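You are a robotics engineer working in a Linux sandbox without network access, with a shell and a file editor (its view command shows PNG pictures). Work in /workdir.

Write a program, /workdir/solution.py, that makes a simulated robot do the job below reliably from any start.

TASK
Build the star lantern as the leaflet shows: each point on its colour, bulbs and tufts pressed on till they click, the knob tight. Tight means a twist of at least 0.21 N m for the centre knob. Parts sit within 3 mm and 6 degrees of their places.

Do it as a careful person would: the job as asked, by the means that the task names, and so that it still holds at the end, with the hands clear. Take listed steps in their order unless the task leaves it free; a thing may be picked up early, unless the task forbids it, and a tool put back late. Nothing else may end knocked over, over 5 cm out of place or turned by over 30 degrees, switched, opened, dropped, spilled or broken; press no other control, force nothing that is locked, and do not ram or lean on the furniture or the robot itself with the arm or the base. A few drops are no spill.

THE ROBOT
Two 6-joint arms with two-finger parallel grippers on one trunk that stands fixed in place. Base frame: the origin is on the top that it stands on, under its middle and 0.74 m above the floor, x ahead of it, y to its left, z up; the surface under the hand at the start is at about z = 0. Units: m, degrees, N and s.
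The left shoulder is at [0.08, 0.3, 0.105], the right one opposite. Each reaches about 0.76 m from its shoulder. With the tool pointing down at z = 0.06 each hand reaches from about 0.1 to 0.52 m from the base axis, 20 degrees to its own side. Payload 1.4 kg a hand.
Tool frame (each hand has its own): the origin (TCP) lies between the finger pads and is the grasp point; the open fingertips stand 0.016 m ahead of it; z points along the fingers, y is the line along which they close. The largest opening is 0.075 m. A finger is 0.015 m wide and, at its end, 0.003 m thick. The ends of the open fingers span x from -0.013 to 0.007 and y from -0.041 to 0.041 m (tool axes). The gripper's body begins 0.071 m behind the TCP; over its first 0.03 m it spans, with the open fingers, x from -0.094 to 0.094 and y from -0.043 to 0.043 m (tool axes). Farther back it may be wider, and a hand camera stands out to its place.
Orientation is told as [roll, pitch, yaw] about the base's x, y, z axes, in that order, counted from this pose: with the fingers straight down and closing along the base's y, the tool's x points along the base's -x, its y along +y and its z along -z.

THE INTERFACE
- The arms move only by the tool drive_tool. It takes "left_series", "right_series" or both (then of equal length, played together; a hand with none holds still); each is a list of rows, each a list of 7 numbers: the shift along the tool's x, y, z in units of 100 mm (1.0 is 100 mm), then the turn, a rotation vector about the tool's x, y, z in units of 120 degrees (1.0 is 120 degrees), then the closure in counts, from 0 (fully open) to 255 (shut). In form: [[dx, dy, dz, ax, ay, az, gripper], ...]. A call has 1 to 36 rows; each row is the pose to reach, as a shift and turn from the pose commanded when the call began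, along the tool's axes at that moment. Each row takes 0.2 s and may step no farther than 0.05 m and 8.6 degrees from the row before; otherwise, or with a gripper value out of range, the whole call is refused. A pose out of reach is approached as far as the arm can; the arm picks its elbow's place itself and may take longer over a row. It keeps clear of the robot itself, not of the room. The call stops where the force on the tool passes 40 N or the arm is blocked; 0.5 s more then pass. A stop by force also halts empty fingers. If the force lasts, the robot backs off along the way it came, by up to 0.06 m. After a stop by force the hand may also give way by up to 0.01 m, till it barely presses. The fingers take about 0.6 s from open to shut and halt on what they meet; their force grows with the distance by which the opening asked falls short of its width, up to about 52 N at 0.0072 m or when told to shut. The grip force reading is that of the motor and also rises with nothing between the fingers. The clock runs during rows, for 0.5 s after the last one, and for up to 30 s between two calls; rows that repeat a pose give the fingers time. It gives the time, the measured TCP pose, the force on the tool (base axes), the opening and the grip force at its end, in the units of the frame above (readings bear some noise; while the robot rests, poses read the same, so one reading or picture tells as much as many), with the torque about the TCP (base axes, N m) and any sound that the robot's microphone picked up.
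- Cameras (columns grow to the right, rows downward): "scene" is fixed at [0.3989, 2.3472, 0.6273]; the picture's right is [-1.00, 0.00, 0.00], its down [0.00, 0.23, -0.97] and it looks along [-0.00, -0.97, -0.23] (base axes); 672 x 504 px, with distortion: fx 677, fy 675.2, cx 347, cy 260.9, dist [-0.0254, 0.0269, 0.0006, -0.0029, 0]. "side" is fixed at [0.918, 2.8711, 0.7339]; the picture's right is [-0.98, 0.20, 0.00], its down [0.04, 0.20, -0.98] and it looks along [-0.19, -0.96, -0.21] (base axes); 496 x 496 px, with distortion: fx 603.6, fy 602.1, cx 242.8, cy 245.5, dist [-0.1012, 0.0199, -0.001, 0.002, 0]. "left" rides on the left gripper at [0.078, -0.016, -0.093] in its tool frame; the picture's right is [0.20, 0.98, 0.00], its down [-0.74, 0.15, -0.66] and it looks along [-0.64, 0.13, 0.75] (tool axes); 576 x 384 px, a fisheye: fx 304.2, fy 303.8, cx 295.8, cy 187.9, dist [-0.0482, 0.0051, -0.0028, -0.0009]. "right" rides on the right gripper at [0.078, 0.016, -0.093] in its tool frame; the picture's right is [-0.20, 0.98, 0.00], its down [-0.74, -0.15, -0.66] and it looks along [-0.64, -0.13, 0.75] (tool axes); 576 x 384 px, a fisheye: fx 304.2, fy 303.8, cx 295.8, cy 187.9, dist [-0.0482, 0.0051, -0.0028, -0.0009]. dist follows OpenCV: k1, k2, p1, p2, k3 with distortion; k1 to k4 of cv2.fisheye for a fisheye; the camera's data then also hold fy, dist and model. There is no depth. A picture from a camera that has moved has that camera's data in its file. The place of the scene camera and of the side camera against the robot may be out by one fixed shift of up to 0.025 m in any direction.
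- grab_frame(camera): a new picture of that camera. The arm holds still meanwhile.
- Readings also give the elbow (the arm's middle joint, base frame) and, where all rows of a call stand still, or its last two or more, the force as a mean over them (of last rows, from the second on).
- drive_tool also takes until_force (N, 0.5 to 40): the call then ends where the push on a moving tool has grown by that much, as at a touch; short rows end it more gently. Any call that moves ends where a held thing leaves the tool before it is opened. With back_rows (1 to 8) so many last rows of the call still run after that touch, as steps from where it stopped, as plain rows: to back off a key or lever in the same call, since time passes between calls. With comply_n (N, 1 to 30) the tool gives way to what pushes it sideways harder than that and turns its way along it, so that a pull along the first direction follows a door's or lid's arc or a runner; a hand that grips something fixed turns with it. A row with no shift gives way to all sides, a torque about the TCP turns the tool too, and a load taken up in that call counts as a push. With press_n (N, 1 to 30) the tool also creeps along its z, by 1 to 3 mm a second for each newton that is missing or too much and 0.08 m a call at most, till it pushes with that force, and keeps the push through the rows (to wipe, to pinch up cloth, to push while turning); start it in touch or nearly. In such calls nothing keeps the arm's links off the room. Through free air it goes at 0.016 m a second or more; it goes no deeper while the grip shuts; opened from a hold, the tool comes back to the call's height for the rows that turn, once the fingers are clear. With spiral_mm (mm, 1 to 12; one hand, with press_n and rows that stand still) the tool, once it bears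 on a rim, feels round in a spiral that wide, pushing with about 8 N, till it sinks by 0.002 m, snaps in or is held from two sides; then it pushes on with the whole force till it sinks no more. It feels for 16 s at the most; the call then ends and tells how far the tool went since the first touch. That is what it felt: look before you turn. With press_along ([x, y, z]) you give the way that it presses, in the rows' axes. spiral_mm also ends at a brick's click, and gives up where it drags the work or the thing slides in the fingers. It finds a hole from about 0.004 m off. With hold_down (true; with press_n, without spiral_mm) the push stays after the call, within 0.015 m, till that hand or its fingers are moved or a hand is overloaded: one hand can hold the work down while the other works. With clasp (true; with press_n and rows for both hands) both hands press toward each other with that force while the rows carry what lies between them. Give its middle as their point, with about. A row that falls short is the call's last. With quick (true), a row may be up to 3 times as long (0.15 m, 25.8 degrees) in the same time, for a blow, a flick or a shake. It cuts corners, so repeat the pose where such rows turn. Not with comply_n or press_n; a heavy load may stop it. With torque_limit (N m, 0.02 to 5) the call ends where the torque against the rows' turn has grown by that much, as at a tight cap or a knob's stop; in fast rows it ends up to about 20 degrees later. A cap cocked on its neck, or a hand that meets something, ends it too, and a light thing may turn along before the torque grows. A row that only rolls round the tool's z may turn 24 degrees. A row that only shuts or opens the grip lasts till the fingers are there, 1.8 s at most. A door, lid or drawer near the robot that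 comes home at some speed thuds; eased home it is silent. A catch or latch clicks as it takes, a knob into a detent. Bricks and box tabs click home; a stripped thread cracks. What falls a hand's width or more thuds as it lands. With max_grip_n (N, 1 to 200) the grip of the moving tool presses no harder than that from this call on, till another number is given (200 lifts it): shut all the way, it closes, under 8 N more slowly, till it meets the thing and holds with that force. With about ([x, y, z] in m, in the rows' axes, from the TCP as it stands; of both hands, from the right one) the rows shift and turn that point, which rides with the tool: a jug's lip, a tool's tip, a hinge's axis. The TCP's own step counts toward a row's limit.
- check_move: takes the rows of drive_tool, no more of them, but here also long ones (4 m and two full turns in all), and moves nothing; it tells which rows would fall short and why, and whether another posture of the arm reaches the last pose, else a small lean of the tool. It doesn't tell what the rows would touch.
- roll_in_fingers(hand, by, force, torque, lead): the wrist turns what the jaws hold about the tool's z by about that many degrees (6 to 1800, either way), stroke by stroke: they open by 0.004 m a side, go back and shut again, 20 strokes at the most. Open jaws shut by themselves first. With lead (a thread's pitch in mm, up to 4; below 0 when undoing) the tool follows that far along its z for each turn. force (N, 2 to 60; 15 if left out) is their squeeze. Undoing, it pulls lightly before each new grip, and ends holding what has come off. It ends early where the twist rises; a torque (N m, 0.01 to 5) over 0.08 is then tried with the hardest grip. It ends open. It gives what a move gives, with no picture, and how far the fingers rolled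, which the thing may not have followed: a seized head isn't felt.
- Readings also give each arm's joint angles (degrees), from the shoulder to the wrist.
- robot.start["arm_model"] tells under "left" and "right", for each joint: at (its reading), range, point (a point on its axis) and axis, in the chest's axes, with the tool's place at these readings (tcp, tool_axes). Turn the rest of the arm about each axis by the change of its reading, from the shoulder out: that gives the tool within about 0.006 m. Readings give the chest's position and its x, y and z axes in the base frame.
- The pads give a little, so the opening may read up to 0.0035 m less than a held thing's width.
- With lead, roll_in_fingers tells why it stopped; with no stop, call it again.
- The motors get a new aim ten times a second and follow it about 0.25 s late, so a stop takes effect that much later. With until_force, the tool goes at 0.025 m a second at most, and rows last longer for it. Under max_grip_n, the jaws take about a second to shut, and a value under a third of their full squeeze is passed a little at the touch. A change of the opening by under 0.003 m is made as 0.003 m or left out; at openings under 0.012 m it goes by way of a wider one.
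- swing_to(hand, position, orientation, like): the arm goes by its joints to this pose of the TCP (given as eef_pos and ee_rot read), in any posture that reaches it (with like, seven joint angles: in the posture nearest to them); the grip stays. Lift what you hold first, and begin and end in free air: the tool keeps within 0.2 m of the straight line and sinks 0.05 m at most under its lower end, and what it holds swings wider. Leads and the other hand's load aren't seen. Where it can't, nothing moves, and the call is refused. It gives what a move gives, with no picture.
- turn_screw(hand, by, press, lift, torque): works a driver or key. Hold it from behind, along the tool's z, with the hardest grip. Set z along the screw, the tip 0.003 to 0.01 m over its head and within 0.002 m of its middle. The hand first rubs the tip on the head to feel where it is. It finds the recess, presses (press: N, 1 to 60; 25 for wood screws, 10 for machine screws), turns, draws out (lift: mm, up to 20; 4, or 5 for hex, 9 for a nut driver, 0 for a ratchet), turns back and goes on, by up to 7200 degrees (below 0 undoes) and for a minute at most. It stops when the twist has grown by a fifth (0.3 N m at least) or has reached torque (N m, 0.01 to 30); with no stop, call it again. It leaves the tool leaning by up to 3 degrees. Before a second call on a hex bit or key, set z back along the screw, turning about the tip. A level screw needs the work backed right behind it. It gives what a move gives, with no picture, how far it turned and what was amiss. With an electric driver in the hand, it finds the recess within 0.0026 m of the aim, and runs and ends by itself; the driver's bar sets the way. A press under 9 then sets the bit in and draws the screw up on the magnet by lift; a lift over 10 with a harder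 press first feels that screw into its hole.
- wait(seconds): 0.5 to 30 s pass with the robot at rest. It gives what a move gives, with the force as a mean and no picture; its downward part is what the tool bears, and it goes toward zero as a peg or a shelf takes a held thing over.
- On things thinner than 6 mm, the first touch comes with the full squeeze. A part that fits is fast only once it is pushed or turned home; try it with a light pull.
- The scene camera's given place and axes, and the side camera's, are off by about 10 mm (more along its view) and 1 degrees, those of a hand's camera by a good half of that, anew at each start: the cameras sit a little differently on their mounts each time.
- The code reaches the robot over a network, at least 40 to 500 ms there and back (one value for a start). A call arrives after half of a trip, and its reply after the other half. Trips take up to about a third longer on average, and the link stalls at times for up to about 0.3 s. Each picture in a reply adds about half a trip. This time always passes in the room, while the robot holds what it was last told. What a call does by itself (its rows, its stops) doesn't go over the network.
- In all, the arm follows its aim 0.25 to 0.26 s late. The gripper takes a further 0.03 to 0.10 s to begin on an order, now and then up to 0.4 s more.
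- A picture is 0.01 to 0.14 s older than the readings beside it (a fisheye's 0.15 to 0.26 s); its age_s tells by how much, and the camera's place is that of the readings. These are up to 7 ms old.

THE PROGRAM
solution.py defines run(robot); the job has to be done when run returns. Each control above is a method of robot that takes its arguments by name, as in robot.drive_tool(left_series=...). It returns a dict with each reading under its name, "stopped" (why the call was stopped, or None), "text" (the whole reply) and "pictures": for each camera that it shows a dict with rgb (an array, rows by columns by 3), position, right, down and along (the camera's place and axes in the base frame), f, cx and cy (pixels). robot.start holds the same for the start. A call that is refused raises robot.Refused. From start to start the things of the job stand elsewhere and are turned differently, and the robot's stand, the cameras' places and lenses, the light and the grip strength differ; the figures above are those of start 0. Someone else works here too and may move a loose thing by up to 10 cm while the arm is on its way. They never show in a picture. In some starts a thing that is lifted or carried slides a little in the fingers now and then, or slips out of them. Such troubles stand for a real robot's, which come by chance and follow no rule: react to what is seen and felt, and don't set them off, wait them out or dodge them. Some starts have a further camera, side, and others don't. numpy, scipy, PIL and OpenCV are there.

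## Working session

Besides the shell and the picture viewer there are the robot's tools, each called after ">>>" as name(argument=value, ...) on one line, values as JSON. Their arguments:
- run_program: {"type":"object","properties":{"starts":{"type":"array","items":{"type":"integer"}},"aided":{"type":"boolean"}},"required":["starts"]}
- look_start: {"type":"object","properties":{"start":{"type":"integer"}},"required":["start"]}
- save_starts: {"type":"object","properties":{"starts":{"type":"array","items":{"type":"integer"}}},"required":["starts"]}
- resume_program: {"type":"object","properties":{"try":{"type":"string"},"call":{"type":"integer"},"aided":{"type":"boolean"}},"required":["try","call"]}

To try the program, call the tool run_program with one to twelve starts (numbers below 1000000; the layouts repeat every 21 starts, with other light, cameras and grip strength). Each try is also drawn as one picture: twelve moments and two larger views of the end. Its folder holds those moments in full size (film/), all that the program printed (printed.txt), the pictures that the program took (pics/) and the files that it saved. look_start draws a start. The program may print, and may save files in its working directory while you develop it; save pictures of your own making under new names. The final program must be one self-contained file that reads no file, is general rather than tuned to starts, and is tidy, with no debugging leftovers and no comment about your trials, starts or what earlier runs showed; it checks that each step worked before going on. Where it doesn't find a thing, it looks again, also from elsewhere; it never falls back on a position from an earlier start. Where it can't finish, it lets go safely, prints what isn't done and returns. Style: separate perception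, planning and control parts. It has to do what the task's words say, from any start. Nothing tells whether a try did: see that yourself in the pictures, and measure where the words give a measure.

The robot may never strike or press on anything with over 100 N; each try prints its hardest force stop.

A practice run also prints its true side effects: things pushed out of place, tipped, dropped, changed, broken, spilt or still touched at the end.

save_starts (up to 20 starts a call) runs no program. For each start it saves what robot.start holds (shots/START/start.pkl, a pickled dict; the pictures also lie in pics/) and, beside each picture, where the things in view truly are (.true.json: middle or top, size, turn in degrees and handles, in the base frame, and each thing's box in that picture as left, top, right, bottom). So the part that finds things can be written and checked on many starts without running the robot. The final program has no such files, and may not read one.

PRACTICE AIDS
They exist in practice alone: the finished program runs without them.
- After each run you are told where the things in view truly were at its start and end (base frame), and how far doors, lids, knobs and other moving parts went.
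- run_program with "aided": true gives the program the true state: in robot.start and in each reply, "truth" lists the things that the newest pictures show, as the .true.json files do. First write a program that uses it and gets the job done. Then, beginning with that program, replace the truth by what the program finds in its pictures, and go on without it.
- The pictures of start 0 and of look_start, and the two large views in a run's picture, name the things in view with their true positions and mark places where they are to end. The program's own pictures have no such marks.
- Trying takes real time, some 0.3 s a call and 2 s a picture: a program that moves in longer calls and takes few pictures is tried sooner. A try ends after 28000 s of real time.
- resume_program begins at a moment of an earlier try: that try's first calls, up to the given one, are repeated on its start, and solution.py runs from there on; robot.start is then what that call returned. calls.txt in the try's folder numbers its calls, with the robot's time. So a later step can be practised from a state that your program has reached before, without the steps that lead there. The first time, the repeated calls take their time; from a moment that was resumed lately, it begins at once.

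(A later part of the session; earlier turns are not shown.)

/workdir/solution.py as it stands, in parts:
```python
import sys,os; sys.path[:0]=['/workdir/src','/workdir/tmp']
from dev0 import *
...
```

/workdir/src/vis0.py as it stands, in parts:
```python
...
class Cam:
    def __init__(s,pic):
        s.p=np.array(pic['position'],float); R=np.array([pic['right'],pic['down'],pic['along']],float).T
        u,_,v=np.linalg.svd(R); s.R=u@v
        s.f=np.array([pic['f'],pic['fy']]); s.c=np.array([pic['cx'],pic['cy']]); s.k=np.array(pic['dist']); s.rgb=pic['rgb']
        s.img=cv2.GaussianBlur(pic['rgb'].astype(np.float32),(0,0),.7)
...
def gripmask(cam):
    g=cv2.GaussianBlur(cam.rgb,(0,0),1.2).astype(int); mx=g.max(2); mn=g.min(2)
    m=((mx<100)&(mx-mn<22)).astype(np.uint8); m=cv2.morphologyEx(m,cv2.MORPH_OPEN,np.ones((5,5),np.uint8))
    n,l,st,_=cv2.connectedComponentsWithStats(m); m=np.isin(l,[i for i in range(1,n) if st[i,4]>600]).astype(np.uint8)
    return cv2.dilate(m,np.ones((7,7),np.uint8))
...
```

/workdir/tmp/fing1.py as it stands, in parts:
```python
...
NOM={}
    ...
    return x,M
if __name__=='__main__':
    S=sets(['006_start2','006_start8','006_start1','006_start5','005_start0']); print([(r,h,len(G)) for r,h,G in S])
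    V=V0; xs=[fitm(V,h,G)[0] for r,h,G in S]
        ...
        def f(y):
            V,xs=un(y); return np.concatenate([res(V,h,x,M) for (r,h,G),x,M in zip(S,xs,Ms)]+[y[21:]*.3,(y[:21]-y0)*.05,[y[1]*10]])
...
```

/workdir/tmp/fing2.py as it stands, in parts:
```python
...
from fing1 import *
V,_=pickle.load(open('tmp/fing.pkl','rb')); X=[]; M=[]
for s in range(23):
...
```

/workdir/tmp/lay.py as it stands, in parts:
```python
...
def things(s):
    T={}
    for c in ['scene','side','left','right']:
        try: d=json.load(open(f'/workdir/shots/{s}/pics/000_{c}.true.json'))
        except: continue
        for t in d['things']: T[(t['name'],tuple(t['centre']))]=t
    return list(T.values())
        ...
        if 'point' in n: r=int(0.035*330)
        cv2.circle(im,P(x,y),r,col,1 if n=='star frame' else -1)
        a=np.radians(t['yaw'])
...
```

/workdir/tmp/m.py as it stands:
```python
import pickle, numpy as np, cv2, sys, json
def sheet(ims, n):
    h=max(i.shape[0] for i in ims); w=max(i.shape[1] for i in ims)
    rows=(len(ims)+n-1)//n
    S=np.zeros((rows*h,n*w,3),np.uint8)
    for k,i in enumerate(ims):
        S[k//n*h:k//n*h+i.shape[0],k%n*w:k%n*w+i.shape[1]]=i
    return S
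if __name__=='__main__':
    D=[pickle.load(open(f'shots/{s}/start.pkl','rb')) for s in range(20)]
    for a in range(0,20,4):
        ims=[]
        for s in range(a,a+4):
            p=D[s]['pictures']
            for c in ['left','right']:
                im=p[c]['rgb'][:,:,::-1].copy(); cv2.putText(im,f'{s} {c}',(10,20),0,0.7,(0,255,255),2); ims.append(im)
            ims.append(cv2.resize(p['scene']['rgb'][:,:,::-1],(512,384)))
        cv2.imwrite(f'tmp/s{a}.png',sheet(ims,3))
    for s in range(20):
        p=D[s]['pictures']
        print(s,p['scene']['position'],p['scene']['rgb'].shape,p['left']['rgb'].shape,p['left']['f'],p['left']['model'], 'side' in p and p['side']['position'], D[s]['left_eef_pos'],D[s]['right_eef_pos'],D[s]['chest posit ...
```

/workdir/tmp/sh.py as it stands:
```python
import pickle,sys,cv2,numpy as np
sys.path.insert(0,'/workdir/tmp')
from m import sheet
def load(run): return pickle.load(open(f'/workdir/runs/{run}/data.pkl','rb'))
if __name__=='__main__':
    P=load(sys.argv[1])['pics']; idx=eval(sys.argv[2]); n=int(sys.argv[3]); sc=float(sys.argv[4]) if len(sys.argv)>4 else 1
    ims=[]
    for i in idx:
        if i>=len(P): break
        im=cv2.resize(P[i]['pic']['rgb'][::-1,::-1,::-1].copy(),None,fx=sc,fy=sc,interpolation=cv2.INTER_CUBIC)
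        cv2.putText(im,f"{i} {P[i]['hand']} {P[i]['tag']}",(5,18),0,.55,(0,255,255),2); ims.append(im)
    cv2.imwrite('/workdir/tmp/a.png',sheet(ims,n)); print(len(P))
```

View /workdir/tmp/a.png

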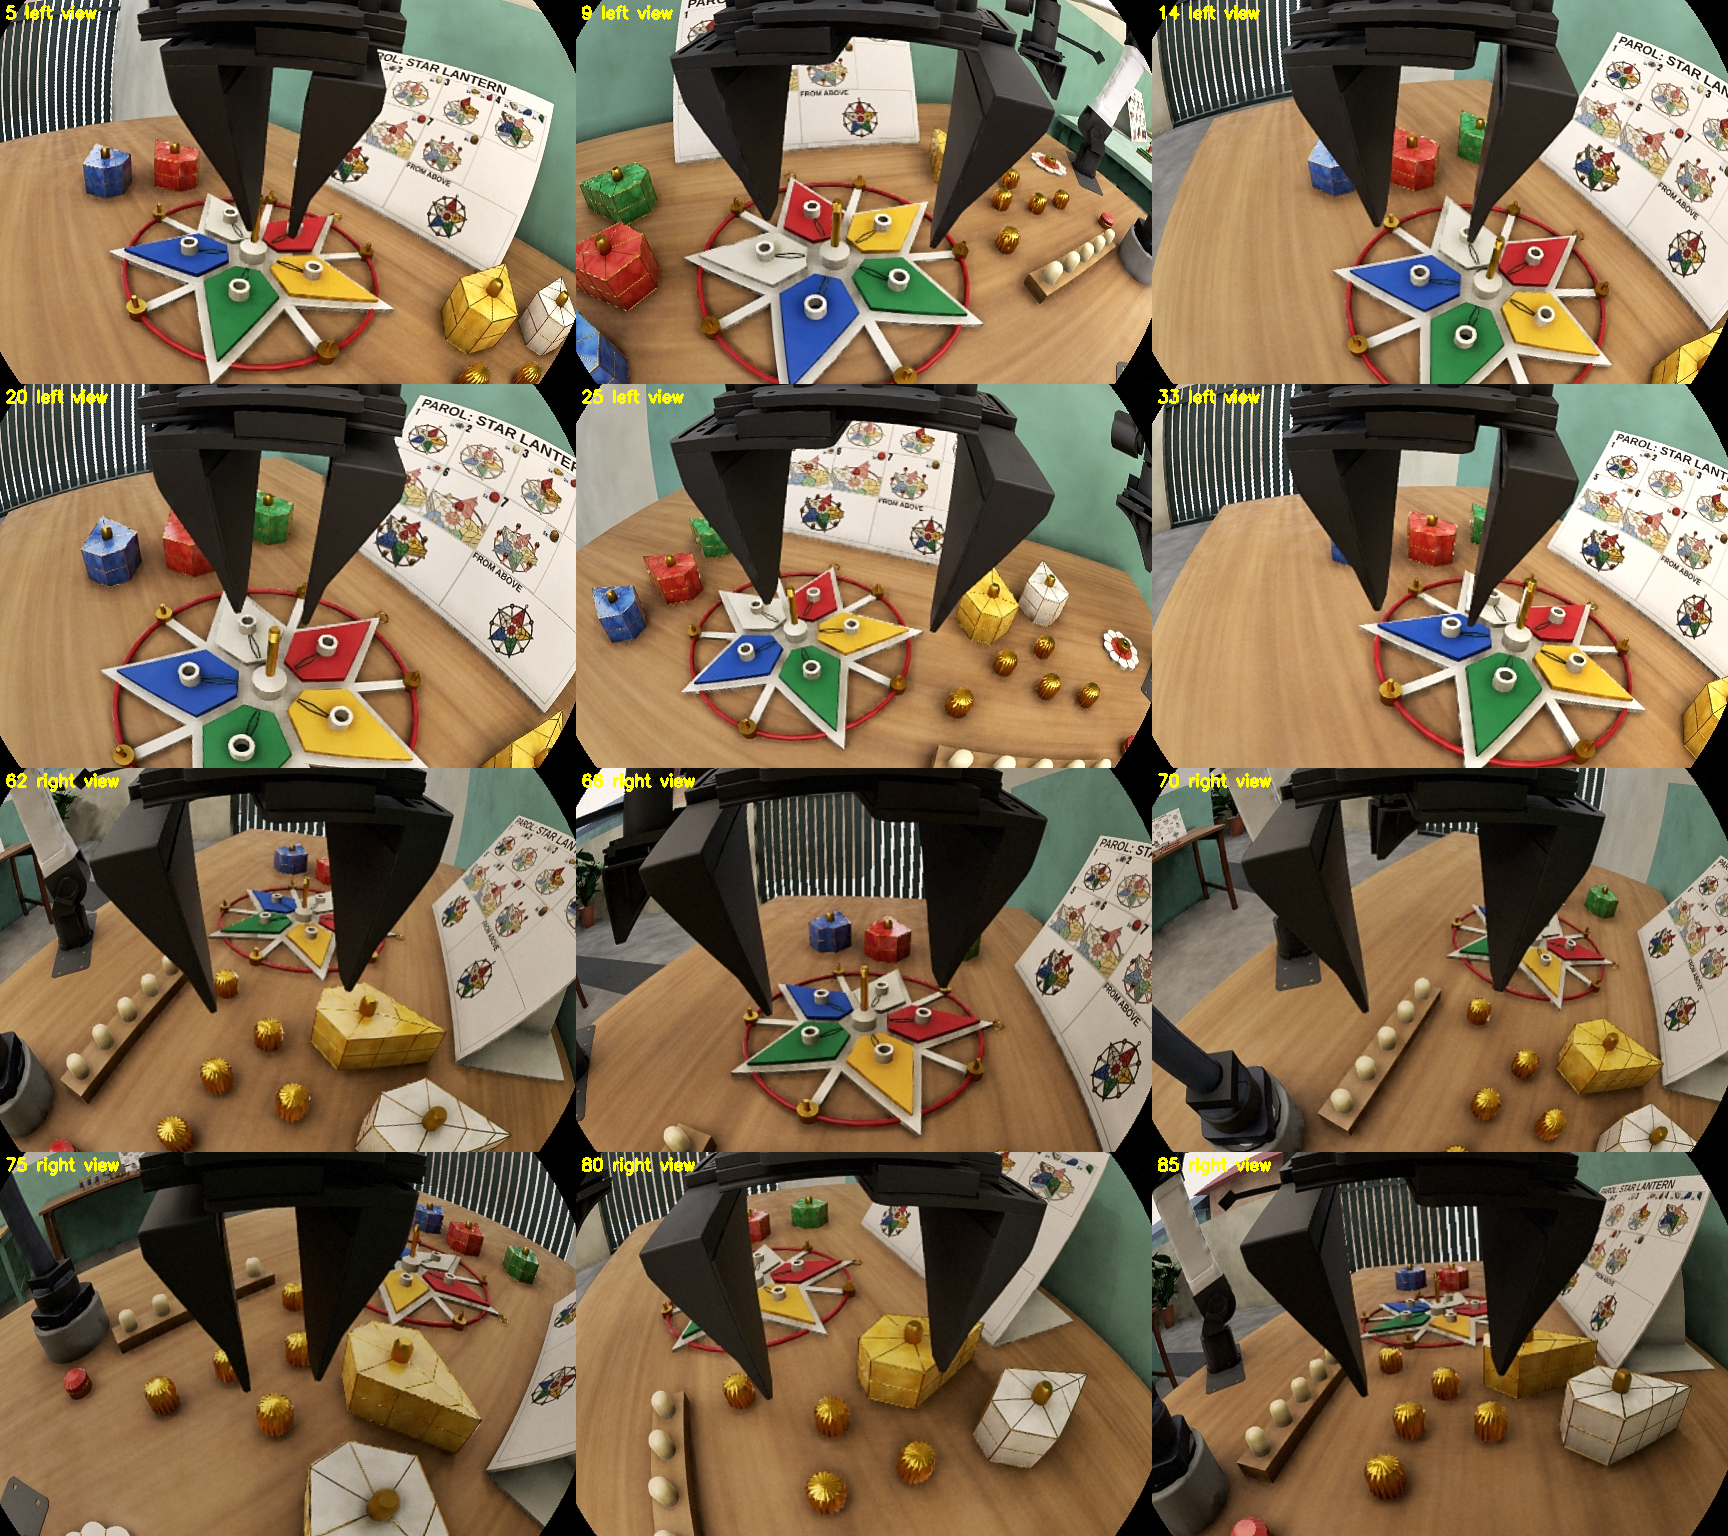

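```bash
cd /workdir; mkdir -p parts; cat > parts/10_geometry.py <<'E'
import itertools
from functools import cached_property

import cv2
import numpy as np
from scipy.spatial import ConvexHull
from scipy.spatial.transform import Rotation

# =============================================================================
# Geometry and kinematics (metres, radians; poses are 4 x 4 matrices)
# =============================================================================

MM = 1e-3
DEG = np.pi / 180
UP = np.array([0.0, 0.0, 1.0])


def unit(v):
    return v / (np.linalg.norm(v, axis=-1, keepdims=True) + 1e-12)


def wrap(angle):
    return (angle + np.pi) % (2 * np.pi) - np.pi


def turn(axis, angle):
    """Rotation matrices about the x (0), y (1) or z (2) axis."""
    angle = np.asarray(angle, float)
    i, j = (axis + 1) % 3, (axis + 2) % 3
    rot = np.zeros(angle.shape + (3, 3))
    rot[..., axis, axis] = 1
    rot[..., i, i] = rot[..., j, j] = np.cos(angle)
    rot[..., j, i] = np.sin(angle)
    rot[..., i, j] = -np.sin(angle)
    return rot


def pose(place=(0, 0, 0), rot=np.eye(3)):
    place, rot = np.asarray(place, float), np.asarray(rot, float)
    out = np.zeros(np.broadcast_shapes(place.shape[:-1], rot.shape[:-2]) + (4, 4))
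    out[..., :3, :3], out[..., :3, 3], out[..., 3, 3] = rot, place, 1
    return out


def flat_pose(x, y, yaw=0.0, z=0.0):
    return pose(np.stack(np.broadcast_arrays(x, y, z), -1), turn(2, yaw))


def inverse(a):
    rot = np.swapaxes(a[..., :3, :3], -1, -2)
    return pose(-(rot @ a[..., :3, 3:])[..., 0], rot)


def apply(a, points):
    """Points (n x 3) carried by one pose or by a stack of poses."""
    return points @ np.swapaxes(a[..., :3, :3], -1, -2) + a[..., None, :3, 3]


def shifted(a, shift):
    return pose(a[..., :3, 3] + shift, a[..., :3, :3])


def nudged(a, twist):
    """A pose shifted and turned about its own origin, along its parent's axes."""
    return pose(a[:3, 3] + twist[:3], Rotation.from_rotvec(twist[3:]).as_matrix() @ a[:3, :3])


def difference(a, b):
    """The twist that nudges pose b into pose a."""
    return np.r_[a[:3, 3] - b[:3, 3], Rotation.from_matrix(a[:3, :3] @ b[:3, :3].T).as_rotvec()]


def yaw_of(a):
    return np.arctan2(a[..., 1, 0], a[..., 0, 0])


def bearing(v):
    return np.arctan2(v[..., 1], v[..., 0])


def lean_of(a):
    return np.arccos(np.clip(a[2, 2], -1, 1))


DOWN = np.diag([-1.0, 1.0, -1.0])


def tool_turn(heading, pitch, roll=0.0):
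    """Tool axes for fingers that lean from straight down by pitch toward heading."""
    return turn(2, heading) @ turn(1, -np.asarray(pitch)) @ turn(2, roll) @ DOWN


class Chain:
    """Kinematics of one arm. Joint values count in the sense of the link axes."""

    LIFT, UPPER, FORE = np.array([0.02, 0, 0]), np.array([0, 0, 0.264]), np.array([-0.06, 0, 0.245])
    WRIST, TOOL = np.array([0, 0, 0.074]), np.array([0.044, 0, 0.1663])
    AXES = (2, 1, 1, 1, 0, 2)

    def __init__(self, side):
        self.side = side
        self.base = np.array([0.06, 0.3 * side, 0.105])
        self.sense = np.array([-side, 1, 1, 1, -side, -side])
        ends = np.array([[-148, -88, 2, -88, -88, -118], [173, 118, 175, 88, 88, 118]]) * DEG * self.sense
        self.low, self.high = ends.min(0), ends.max(0)

    def links(self, q):
        """Places of shoulder, elbow, two wrist joints and tool; axes of the six links."""
        rots = list(itertools.accumulate((turn(a, q[..., i]) for i, a in enumerate(self.AXES)), np.matmul))
        steps = [rots[0] @ self.LIFT, rots[1] @ self.UPPER, rots[2] @ self.FORE, rots[3] @ self.WRIST, rots[5] @ self.TOOL]
        return self.base + np.cumsum(steps, axis=0), rots

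    def tool(self, q):
        places, rots = self.links(q)
        return pose(places[-1], rots[-1])

    def jacobian(self, q, point=None):
        """Twist of a point that rides with the tool, per unit of each joint."""
        places, rots = self.links(q)
        axes = np.array([rot[:, a] for rot, a in zip(rots, self.AXES)])
        pivots = np.vstack([self.base, places[:4], places[3]])
        return np.vstack([np.cross(axes, (places[4] if point is None else point) - pivots).T, axes.T])

    def solve(self, tool):
        """Joint values for tool poses, and the angle left to the nearest limit."""
        rot = tool[..., :3, :3]
        wrist = tool[..., :3, 3] - rot @ self.TOOL - self.base
        q1 = bearing(wrist)
        rest = turn(2, -q1) @ rot
        total = np.arctan2(rest[..., 0, 2], rest[..., 2, 2]) % (2 * np.pi)
        r = np.hypot(wrist[..., 0], wrist[..., 1]) - self.LIFT[0] - self.WRIST[2] * np.sin(total)
        z = wrist[..., 2] - self.WRIST[2] * np.cos(total)
        a, b = self.UPPER[2], np.linalg.norm(self.FORE)
        bend = np.arccos(np.clip((r * r + z * z - a * a - b * b) / (2 * a * b), -1, 1))
        q2 = np.arctan2(r, z) - np.arctan2(b * np.sin(bend), a + b * np.cos(bend))
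        q3 = bend + np.arctan2(-self.FORE[0], self.FORE[2])
        q5 = -np.arcsin(np.clip(rest[..., 1, 2], -1, 1))
        q = np.stack([q1, q2, q3, wrap(total - q2 - q3), q5, np.arctan2(rest[..., 1, 0], rest[..., 1, 1])], -1)
        return q, np.minimum(np.minimum(q - self.low, self.high - q).min(-1), bend / 3 - DEG)


CHAINS = {"left": Chain(1), "right": Chain(-1)}
E
cat > parts/20_shapes.py <<'E'


# =============================================================================
# Models of the parts and of the hand
# =============================================================================

COLOURS = ("wood", "white", "red", "yellow", "green", "blue", "gold", "cream", "dark", "other")
ARM_COLOURS = ("red", "white", "blue", "green", "yellow")


def circle(radius, z=0.0, count=24, centre=(0, 0)):
    a = np.arange(count) * 2 * np.pi / count
    return np.c_[centre[0] + radius * np.cos(a), centre[1] + radius * np.sin(a), np.full(count, z)]


def lathe(profile, centre=(0, 0), count=24):
    """Points of a turned body; profile and centre are given in millimetres."""
    return np.vstack([circle(r, z, count, centre) for r, z in profile]) * MM


def level(outline, z):
    return np.c_[outline, np.full(len(outline), z)] * MM


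def prism(outline, low, high):
    return np.vstack([level(outline, low), level(outline, high)])


def along(corners, spacing, closed=True):
    """Evenly spaced points on a polyline, and its direction at each."""
    corners = np.vstack([corners, corners[:1]]) if closed else np.asarray(corners)
    steps = np.diff(corners, axis=0)
    ends = np.r_[0, np.cumsum(np.linalg.norm(steps, axis=1))]
    count = max(int(ends[-1] / spacing), 1)
    at = (np.arange(count) + 0.5) * ends[-1] / count
    i = np.searchsorted(ends, at) - 1
    return corners[i] + unit(steps[i]) * (at - ends[i])[:, None], unit(steps[i])


def half_spaces(cloud):
    """The faces of a convex cloud as rows (normal, offset), negative inside."""
    return np.unique(ConvexHull(cloud).equations.round(6), axis=0)


def outline(cloud, eye):
    """The corners of a convex cloud's silhouette, anticlockwise as the eye sees it."""
    rays = cloud - eye
    ahead = unit(rays.mean(0))
    across = unit(np.cross(ahead, np.roll(ahead, 1) * [1, -1, 1] + 0.01))
    flat = rays @ np.c_[across, np.cross(across, ahead)] / (rays @ ahead)[:, None]
    return cloud[cv2.convexHull((flat * 1000).astype(np.float32), returnPoints=False)[:, 0]]


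class Shape:
    """What a thing looks like and what room it takes, in its own axes."""

    def __init__(self, spacing):
        self.spacing = spacing * MM
        self.bodies, self.faces, self.rounds, self.lines, self.spots = [], [], [], [], []

    def solid(self, cloud):
        self.bodies.append(cloud)
        self.faces.append(half_spaces(cloud))

    def turned(self, profile, colour, centre=(0, 0), rims=()):
        """Adds a convex turned body that is seen by its silhouette and its rims."""
        self.solid(lathe(profile, centre, 8))
        self.rounds.append((lathe(profile, centre, 32), colour))
        for rim in rims:
            self.line(lathe([rim], centre, 32), spacing=3 * MM)

    def line(self, corners, colour=None, closed=True, spacing=None):
        """Adds an edge; with a colour, that colour lies on its left."""
        self.lines.append((*along(corners, spacing or self.spacing, closed), colour))

    def paint(self, points, colour):
        self.spots.append((np.asarray(points), colour))

    @cached_property
    def corners(self):
        return np.vstack(self.bodies)

    @cached_property
    def radius(self):
        return np.hypot(*self.corners.T[:2]).max()

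    @cached_property
    def height(self):
        return self.corners[:, 2].max()

    def edges(self, eye):
        """Points, directions and inner colours of all edges, as seen from eye."""
        found = self.lines + [(*along(outline(cloud, eye), min(self.spacing, 3 * MM)), c) for cloud, c in self.rounds]
        inner = [np.full(len(p), COLOURS.index(c) if c else -1) for p, _, c in found]
        return np.vstack([f[0] for f in found]), np.vstack([f[1] for f in found]), np.concatenate(inner)


def spun(points, angle):
    return np.asarray(points, float) @ turn(2, angle)[:2, :2].T


SOCKET_AT, STUD_AT = 66.0, 135.0
PLATE = [(137.2, 0), (57.4, 34.6), (26.4, 12.1), (26.4, -12.1), (57.4, -34.6)]


def frame_shape():
    """The star frame: origin under its post, x toward the red plate."""
    shape = Shape(6)
    for k, colour in enumerate(ARM_COLOURS):
        a = k * 72 * DEG
        plate, ray = spun(PLATE, a), spun([(60, -43.6), (157.1, 0), (60, 43.6), (0, 0)], a)
        shape.solid(prism(ray, 0, 6))
        shape.solid(prism(plate, 6, 12))
        shape.line(level(plate, 12), colour)
        shape.line(level(plate, 6))
        shape.line(level(ray[:3], 6), "white", closed=False)
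        shape.line(level(ray[:3], 0), closed=False)
        shape.paint(level(spun([(38, 0), (55, 22), (55, -22), (80, 15), (80, -15), (95, 0), (115, 0)], a), 12), colour)
        socket, stud = spun((SOCKET_AT, 0), a), spun((STUD_AT, 0), a + 36 * DEG)
        shape.turned([(8.8, 12), (8.8, 24)], None, socket, rims=[(5.25, 24)])
        shape.turned([(9, 0), (9, 11.5)], None, stud)
        shape.turned([(2.5, 11.5), (2.5, 22)], None, stud)
        spoke = spun([(80, -5), (124, -5), (124, 5), (80, 5)], a + 36 * DEG)
        shape.line(level(spoke[:2], 5), "white", closed=False)
        shape.line(level(spoke[2:], 5), "white", closed=False)
        shape.paint(level(spun([(70, 0), (90, 0), (110, 0)], a + 36 * DEG), 5), "white")
        shape.paint(level(spun([(112, -22), (112, 22)], a + 36 * DEG), 0), "wood")
    shape.turned([(14, 6), (14, 20)], None)
    shape.turned([(3.75, 20), (3.75, 78)], None)
    return shape
E
cat > parts/30_vision.py <<'E'


# =============================================================================
# Perception: single pictures
# =============================================================================

WOOD = np.array([0.25, -0.39, 4.9])
# Colour samples as (log red/green, log blue/green, log green): mean, spread.
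PALETTE = {
    "wood": [((0.25, -0.39, 4.85), (0.05, 0.07, 0.3))],
    "white": [((0.02, -0.06, 5.2), (0.06, 0.08, 0.3))],
    "red": [((1.3, 0.1, 3.9), (0.4, 0.2, 0.5))],
    "yellow": [((0.22, -1.4, 5.0), (0.08, 0.4, 0.3))],
    "green": [((-1.1, -0.6, 4.8), (0.4, 0.25, 0.4))],
    "blue": [((-0.7, 0.7, 4.4), (0.35, 0.25, 0.5))],
    "gold": [((0.45, -1.3, 4.3), (0.12, 0.45, 0.5))],
    "cream": [((0.09, -0.27, 5.15), (0.04, 0.06, 0.25))],
    "dark": [((0.03, -0.03, 3.6), (0.1, 0.1, 0.5))],
    "other": [((0, -0.2, 4.5), (0.9, 0.9, 1.0))],
}


class Picture:
    """One fisheye picture: its lens, its colours and the search for edges."""

    def __init__(self, data):
        self.focal = np.array([data["f"], data["fy"]])
        self.centre = np.array([data["cx"], data["cy"]])
        self.k = np.r_[data["dist"][::-1], 1]
        self.image = cv2.GaussianBlur(np.asarray(data["rgb"], np.float32), (0, 0), 0.7)
        self.size = np.array(self.image.shape[1::-1])

    def project(self, points):
        """Pixels of points given in the camera's axes."""
        r = np.hypot(points[..., 0], points[..., 1]) + 1e-12
        angle = np.minimum(np.arctan2(r, points[..., 2]), 1.5)
        return points[..., :2] * (angle * np.polyval(self.k, angle ** 2) / r)[..., None] * self.focal + self.centre

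    def inside(self, pixels, border=4):
        within = np.all((pixels > border) & (pixels < self.size - 1 - border), axis=-1)
        return within & (np.linalg.norm((pixels - self.centre) / self.focal, axis=-1) < 0.96)

    @staticmethod
    def sample(image, pixels):
        flat = pixels.reshape(-1, 2).astype(np.float32)
        grid = np.resize(flat, (len(flat) // 1024 + 1, 1024, 2))
        values = cv2.remap(image, grid, None, cv2.INTER_LINEAR, borderMode=cv2.BORDER_REPLICATE)
        return values.reshape(grid.shape[0] * 1024, -1)[:len(flat)].reshape(pixels.shape[:-1] + image.shape[2:])

    @cached_property
    def tints(self):
        """Log colour ratios and brightness, balanced on the table's wood."""
        red, green, blue = cv2.split(np.log(self.image + 8))
        tints = cv2.merge([red - green, blue - green, green])
        some, wood = tints[::4, ::4].reshape(-1, 3), WOOD
        for _ in range(4):
            near = some[(np.linalg.norm(some[:, :2] - wood[:2], axis=1) < 0.15) & (some[:, 2] > 4)]
            wood = np.median(near, axis=0) if len(near) > 300 else wood
        return tints + (WOOD - wood).astype(np.float32)

    @cached_property
    def colours(self):
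        """For each name in COLOURS, the share that every pixel has of it."""
        likely = np.zeros((len(COLOURS), *self.image.shape[:2]), np.float32)
        for layer, name in zip(likely, COLOURS):
            for mean, spread in PALETTE[name]:
                off = cv2.transform(self.tints, np.c_[np.diag(1 / np.array(spread)), -np.array(mean) / spread])
                layer += (1 + np.einsum("ijk,ijk->ij", off, off) / 8) ** -5.5 / np.float32(np.prod(spread))
        return likely / likely.sum(0)

    def find_edges(self, pixels, normals, reach, inner=None):
        """Distance along each normal to the best edge within reach, and its strength (0 to 1).

        With inner colours the edge is where that colour ends, else where the picture changes.
        """
        offsets = np.arange(-reach - 3, reach + 3.01, 0.5)
        rays = pixels[:, None] + normals[:, None] * offsets[:, None]
        if inner is None:
            side = (normals[:, ::-1] * [-1, 1])[:, None]
            values = sum(self.sample(self.image, rays + s * side) for s in (-1, 0, 1)) / 3
            change = np.linalg.norm(values[:, 6:-4] - values[:, 4:-6], axis=2) / 30
        else:
            values = np.zeros(rays.shape[:2])
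            for c in np.unique(inner):
                values[inner == c] = self.sample(self.colours[c], rays[inner == c])
            change = sum(values[:, 5 - s:-5 - s] - np.roll(values, -s, axis=1)[:, 5:-5] for s in (1, 3, 5)) / 2.4
        offsets = offsets[6:-6]
        before, middle, after = change[:, :-2], change[:, 1:-1], change[:, 2:]
        peaks = middle * (middle >= before) * (middle > after)
        best = np.arange(len(pixels)), (peaks * np.exp(-(offsets / reach) ** 2)).argmax(1)
        bend = np.minimum(before[best] - 2 * middle[best] + after[best], -1e-6)
        return offsets[best[1]] + np.clip((before[best] - after[best]) / bend / 4, -0.5, 0.5), np.clip(peaks[best], 0, 1)


def image_edges(picture, points, directions):
    """Pixels and outward normals of edge points in camera axes, and the normals' pull on the points."""
    pixels = picture.project(points)
    slopes = np.stack([picture.project(points + step) - pixels for step in np.eye(3) * 1e-5], -1) * 1e5
    tangents = unit(np.einsum("nij,nj->ni", slopes, directions))
    normals = tangents[:, ::-1] * [-1, 1]
    return pixels, normals, np.einsum("ni,nij->nj", normals, slopes)


def hidden(points, eye, faces):
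    """Which points have one of these convex bodies between them and the eye."""
    out = np.zeros(len(points), bool)
    for body in faces:
        depth = -0.3 * MM - body[:, 3] - points @ body[:, :3].T
        rate = (eye - points) @ body[:, :3].T
        at = depth / np.where(np.abs(rate) < 1e-9, 1e-9, rate)
        out |= np.where(rate < 0, at, 0).max(1).clip(0) < np.where(rate >= 0, at, 1).min(1).clip(None, 1)
    return out
E
cat > build.py <<'E'
import glob,sys
src=''.join(open(f).read() for f in sorted(glob.glob('/workdir/parts/[0-9]*.py')))
open('/workdir/src/lantern.py','w').write(src)
if 'final' in sys.argv: open('/workdir/solution.py','w').write(src)
E
python build.py
cat > tmp/campose.py <<'E'
import sys,pickle; sys.path[:0]=['/workdir/tmp','/workdir/src']
from lantern import *
from sh import load
from lay import things
from m import sheet
import vis0
from fing1 import NOM
np.set_printoptions(precision=3,suppress=True,linewidth=170)
FR=frame_shape()
def truepose(t):
    a=np.radians(t['yaw']); c=np.array(t['centre'])
    if t['name']=='star frame': a+=np.pi/2; return flat_pose(c[0]-.0235*np.cos(a),c[1]-.0235*np.sin(a),a)
    return flat_pose(c[0],c[1],a)
def readcam(p):
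    u,_,v=np.linalg.svd(np.array([p['right'],p['down'],p['along']]).T); return pose(p['position'],u@v)
def show(pic,uv,s=1.5,col=(255,0,255),im=None):
    if im is None: im=cv2.resize(np.clip(pic.image,0,255).astype(np.uint8)[:,:,::-1],None,fx=s,fy=s,interpolation=cv2.INTER_CUBIC)
    for u in uv:
        if np.all(np.abs(u)<2000): cv2.circle(im,(int((u[0]+.5)*s*16-8),int((u[1]+.5)*s*16-8)),14,col,-1,cv2.LINE_AA,4)
    return im
def fitcam(e,F):
    pic=Picture(e['pic']); C=readcam(e['pic']); mask=vis0.gripmask(vis0.Cam(e['pic']))
    g=np.mgrid[-.07:.071:.007,-.07:.071:.007,-.12:.13:.06].reshape(3,-1); Fs=flat_pose(F[0,3]+g[0],F[1,3]+g[1],yaw_of(F)+g[2]); sc=0
    for P,c in FR.spots: sc=sc+pic.sample(pic.colours[COLOURS.index(c)],pic.project(apply(inverse(C)@Fs,P))).sum(1)
    if sc.max()<22: return None
    C=inverse(Fs[sc.argmax()])@C; C0=C
    for L,col in [(12,1),(8,1),(5,1),(3,1),(3,0),(2,0),(2,0)]:
        X,T,inn=FR.edges(C[:3,3]); v=~hidden(X,C[:3,3],FR.faces)
        if col: v&=inn>=0
        X,T,inn=X[v],T[v],inn[v]; uv,n,pull=image_edges(pic,apply(inverse(C),X),T@C[:3,:3]); d,st=pic.find_edges(uv,n,L,inn if col else None)
        ok=pic.inside(uv)&(pic.sample(mask,uv+n*d[:,None])==0); pull=pull@C[:3,:3].T; J=-np.c_[pull,np.cross(X-C[:3,3],pull)]; dx=np.zeros(6); Pr=np.diag([3e3]*3+[3e2]*3)
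        for _ in range(5):
            w=ok*st/(1+((d-J@dx)/(L*.25))**2); H=J.T@(J*w[:,None]); dx=np.linalg.solve(H+Pr,J.T@(w*d)-Pr@difference(C,C0))
        C=nudged(C,dx)
    return C,H,w.sum(),w.sum()/ok.sum(),pic,uv[ok]
if __name__=='__main__':
    out={}; ims=[]
    for run in ['006_start2','006_start8','006_start1','006_start5','005_start0']:
        s=int(run.split('start')[1]); F=truepose([t for t in things(s) if t['name']=='star frame'][0]); P=load(run)['pics']; out[run]=[]
        for i,e in enumerate(P[:39] if s==5 else P):
            r=fitcam(e,F)
            if r is None: continue
            out[run].append((i,e['hand'],F,r[0],r[1],r[2],r[3]))
            if s==8 and i%15==5: ims.append(show(r[4],r[5],1.5)[::-1,::-1])
        print(run,len(out[run]),np.percentile([o[6] for o in out[run]],[0,10,50,90]),np.percentile([o[5] for o in out[run]],[0,10,50,90]))
    pickle.dump(out,open('tmp/campose.pkl','wb')); cv2.imwrite('tmp/a.png',sheet(ims,2))
E
time python tmp/campose.py
```

```text
006_start2 75 [0.435 0.554 0.616 0.659] [190.083 275.658 528.223 635.914]
006_start8 83 [0.406 0.557 0.616 0.663] [ 47.558 327.806 551.212 630.876]
006_start1 30 [0.497 0.524 0.559 0.591] [278.978 336.885 478.957 558.033]
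006_start5 31 [0.545 0.575 0.621 0.66 ] [140.712 345.471 518.208 564.658]
005_start0 32 [nan nan nan nan] [  0.      0.    436.977 534.18 ]/workdir/tmp/campose.py:35: RuntimeWarning: invalid value encountered in scalar divide
  return C,H,w.sum(),w.sum()/ok.sum(),pic,uv[ok]

real	0m55.402s
user	0m54.549s
sys	0m0.915s
```

View /workdir/tmp/a.png

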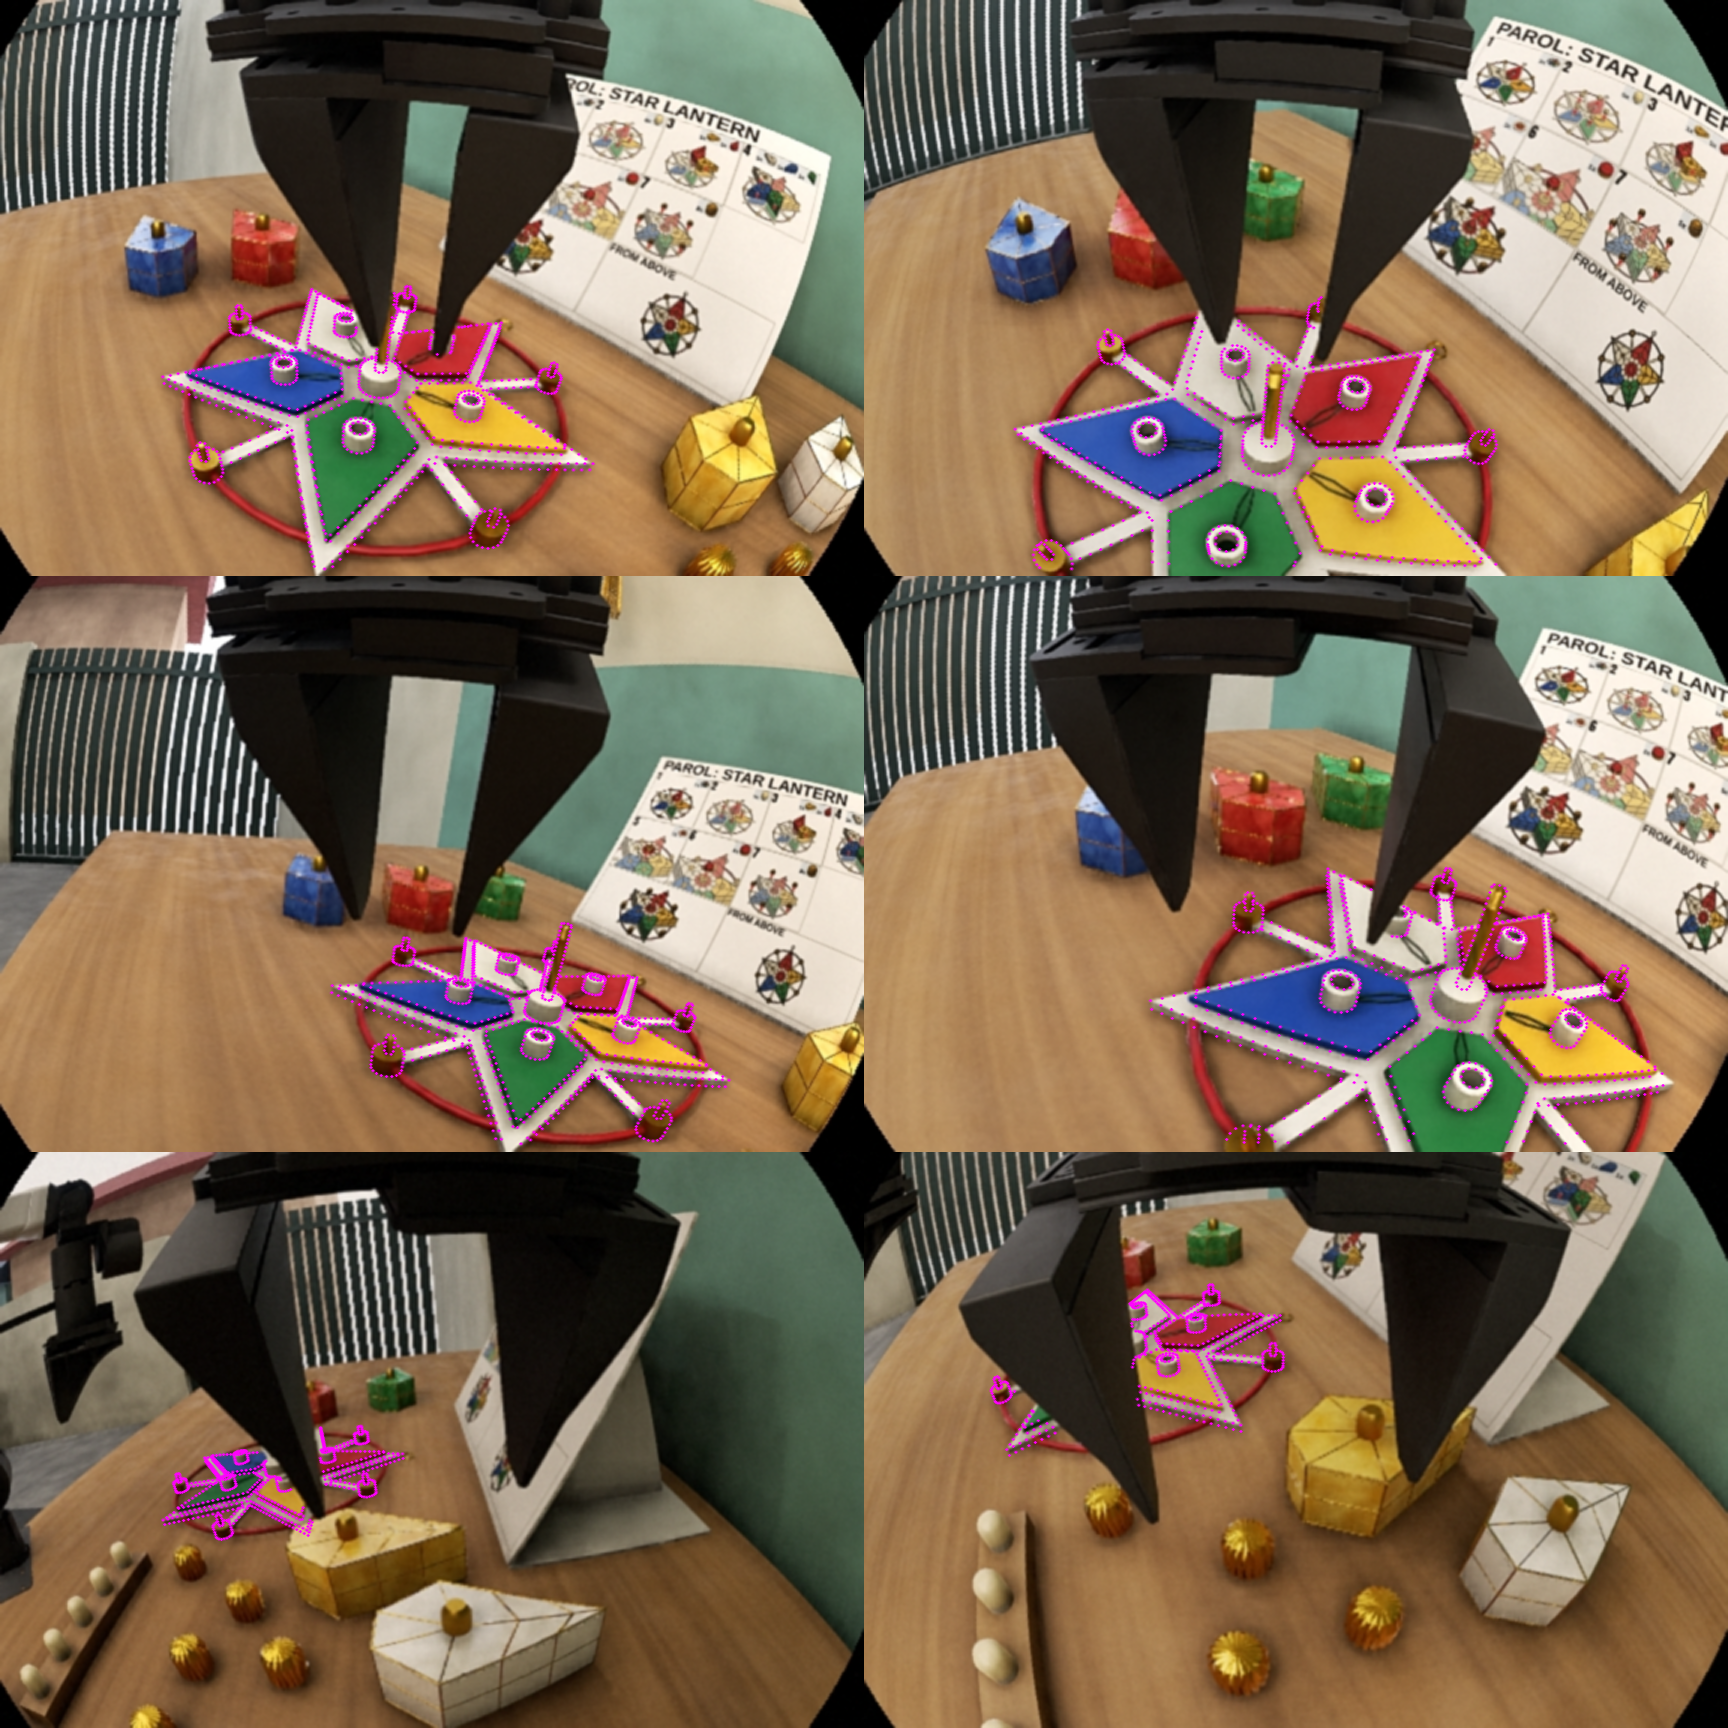

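```bash
cd /workdir; cat > tmp/kerr.py <<'E'
import sys,pickle; sys.path[:0]=['/workdir/tmp','/workdir/src']
from campose import *
from scipy.optimize import least_squares
V,MX=pickle.load(open('tmp/fing.pkl','rb')); CP=pickle.load(open('tmp/campose.pkl','rb'))
NM={h:pose(*NOM[h]) for h in NOM}
def grav(ch,q):
    P,R=ch.links(q); com=[(P[0]+P[1])/2,P[1]+R[2]@[-.054,0,.12],P[2]+R[3]@[0,0,.055],P[3]+R[4]@[0,0,.036],P[3]+R[5]@[0,0,.09]]; t=np.zeros(6)
    for k,(c,m) in enumerate(zip(com,[1.24,.85,.46,.35,.7])): t[:k+2]+=-9.81*m*ch.jacobian(q,c)[2,:k+2]
    return t
def data(run,h):
    P=load(run)['pics']; ch=CHAINS[h]; D=[]
    for i,hh,F,C,H,w,fr in CP[run]:
        if hh!=h or not w>250: continue
        e=P[i]; q=ch.solve(readcam(e['pic'])@inverse(NM[h]))[0]; qc=e['cmd'][h]*ch.sense
        if np.abs(qc-q).max()>.06: qc=q*np.nan
        D.append(dict(q=q,qc=qc,F=F,C=C,H=H,g=grav(ch,q),i=i))
    return D
def plot(rows):
    ims=[]
    for x,y,t in rows:
        im=np.full((220,300,3),255,np.uint8); m=np.isfinite(x); x,y=x[m],y[m]; lo,hi=x.min(),x.max()+1e-9; c=np.median(y)
        for k in range(-2,3): cv2.line(im,(0,110+k*50),(300,110+k*50),(220,220,220))
        cv2.line(im,(int(10-lo/(hi-lo)*280),0),(int(10-lo/(hi-lo)*280),220),(220,220,220))
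        for a,b in zip(x,y): cv2.circle(im,(int(10+(a-lo)/(hi-lo)*280),int(110-(b-c)*50)),2,(200,0,0),-1)
        cv2.putText(im,f'{t} {lo:.1f}..{hi:.1f} c={c:.1f}',(3,12),0,.4,(0,0,0)); cv2.rectangle(im,(0,0),(299,219),(0,0,0)); ims.append(im)
    cv2.imwrite('tmp/a.png',sheet(ims,6))
if __name__=='__main__':
  rows=[]
  for run,h in [('006_start8','left'),('006_start2','left'),('006_start1','left')]:
    D=data(run,h); ch=CHAINS[h]; M=nudged(NM[h],MX[run,h])
    def f(x):
        Fx=nudged(D[0]['F'],np.r_[x[12:14],0,0,0,x[14]]); r=[]
        for d in D:
            C=inverse(Fx)@ch.tool(d['q']+x[:6]+x[6:12]*d['g'])@M; r.append(difference(C,d['C'])/[.001,.001,.001,.005,.005,.005])
        return np.r_[np.ravel(r),x[12:15]/[.0005,.0005,.01],x[6:12]/.05]
    o=least_squares(f,np.zeros(15),loss='soft_l1'); x=o.x; print(run,len(D),np.degrees(x[:6]),np.degrees(x[6:12]),x[12:15],o.fun[:-9].reshape(-1,6).std(0))
    Fx=nudged(D[0]['F'],np.r_[x[12:14],0,0,0,x[14]])
    dq=np.degrees([ch.solve(Fx@d['C']@inverse(M))[0]-d['q'] for d in D]); g=np.array([d['g'] for d in D]); e=np.degrees([d['qc']-d['q'] for d in D])
    for j in range(6): rows.append((g[:,j] if j else np.array([d['q'][0] for d in D]),dq[:,j],f'j{j+1} grav'))
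    for j in range(6): rows.append((e[:,j],dq[:,j]-np.degrees(x[6+j])*g[:,j],f'j{j+1} lag'))
  plot(rows)
E
python tmp/kerr.py
```

```text
006_start8 51 [ 1.962 -0.957  0.156  1.498 -0.416 -6.031] [-0.     0.044  0.19   0.299 -0.169 -0.   ] [ 0.008 -0.     0.038] [0.865 1.326 0.833 0.824 0.48  0.573]
006_start2 47 [ 0.925 -0.853 -0.851 -1.566 -1.189 -0.197] [ 0.     0.053  0.251  0.108 -0.06   0.   ] [ 0.024 -0.     0.021] [1.098 1.611 1.051 1.108 0.707 0.658]
006_start1 29 [ 2.732 -0.511 -0.615 -0.368  1.54   1.043] [-0.     0.028  0.225  0.115  0.567 -0.   ] [ 0.017 -0.001  0.041] [1.057 1.354 0.89  0.749 0.923 0.759]
```

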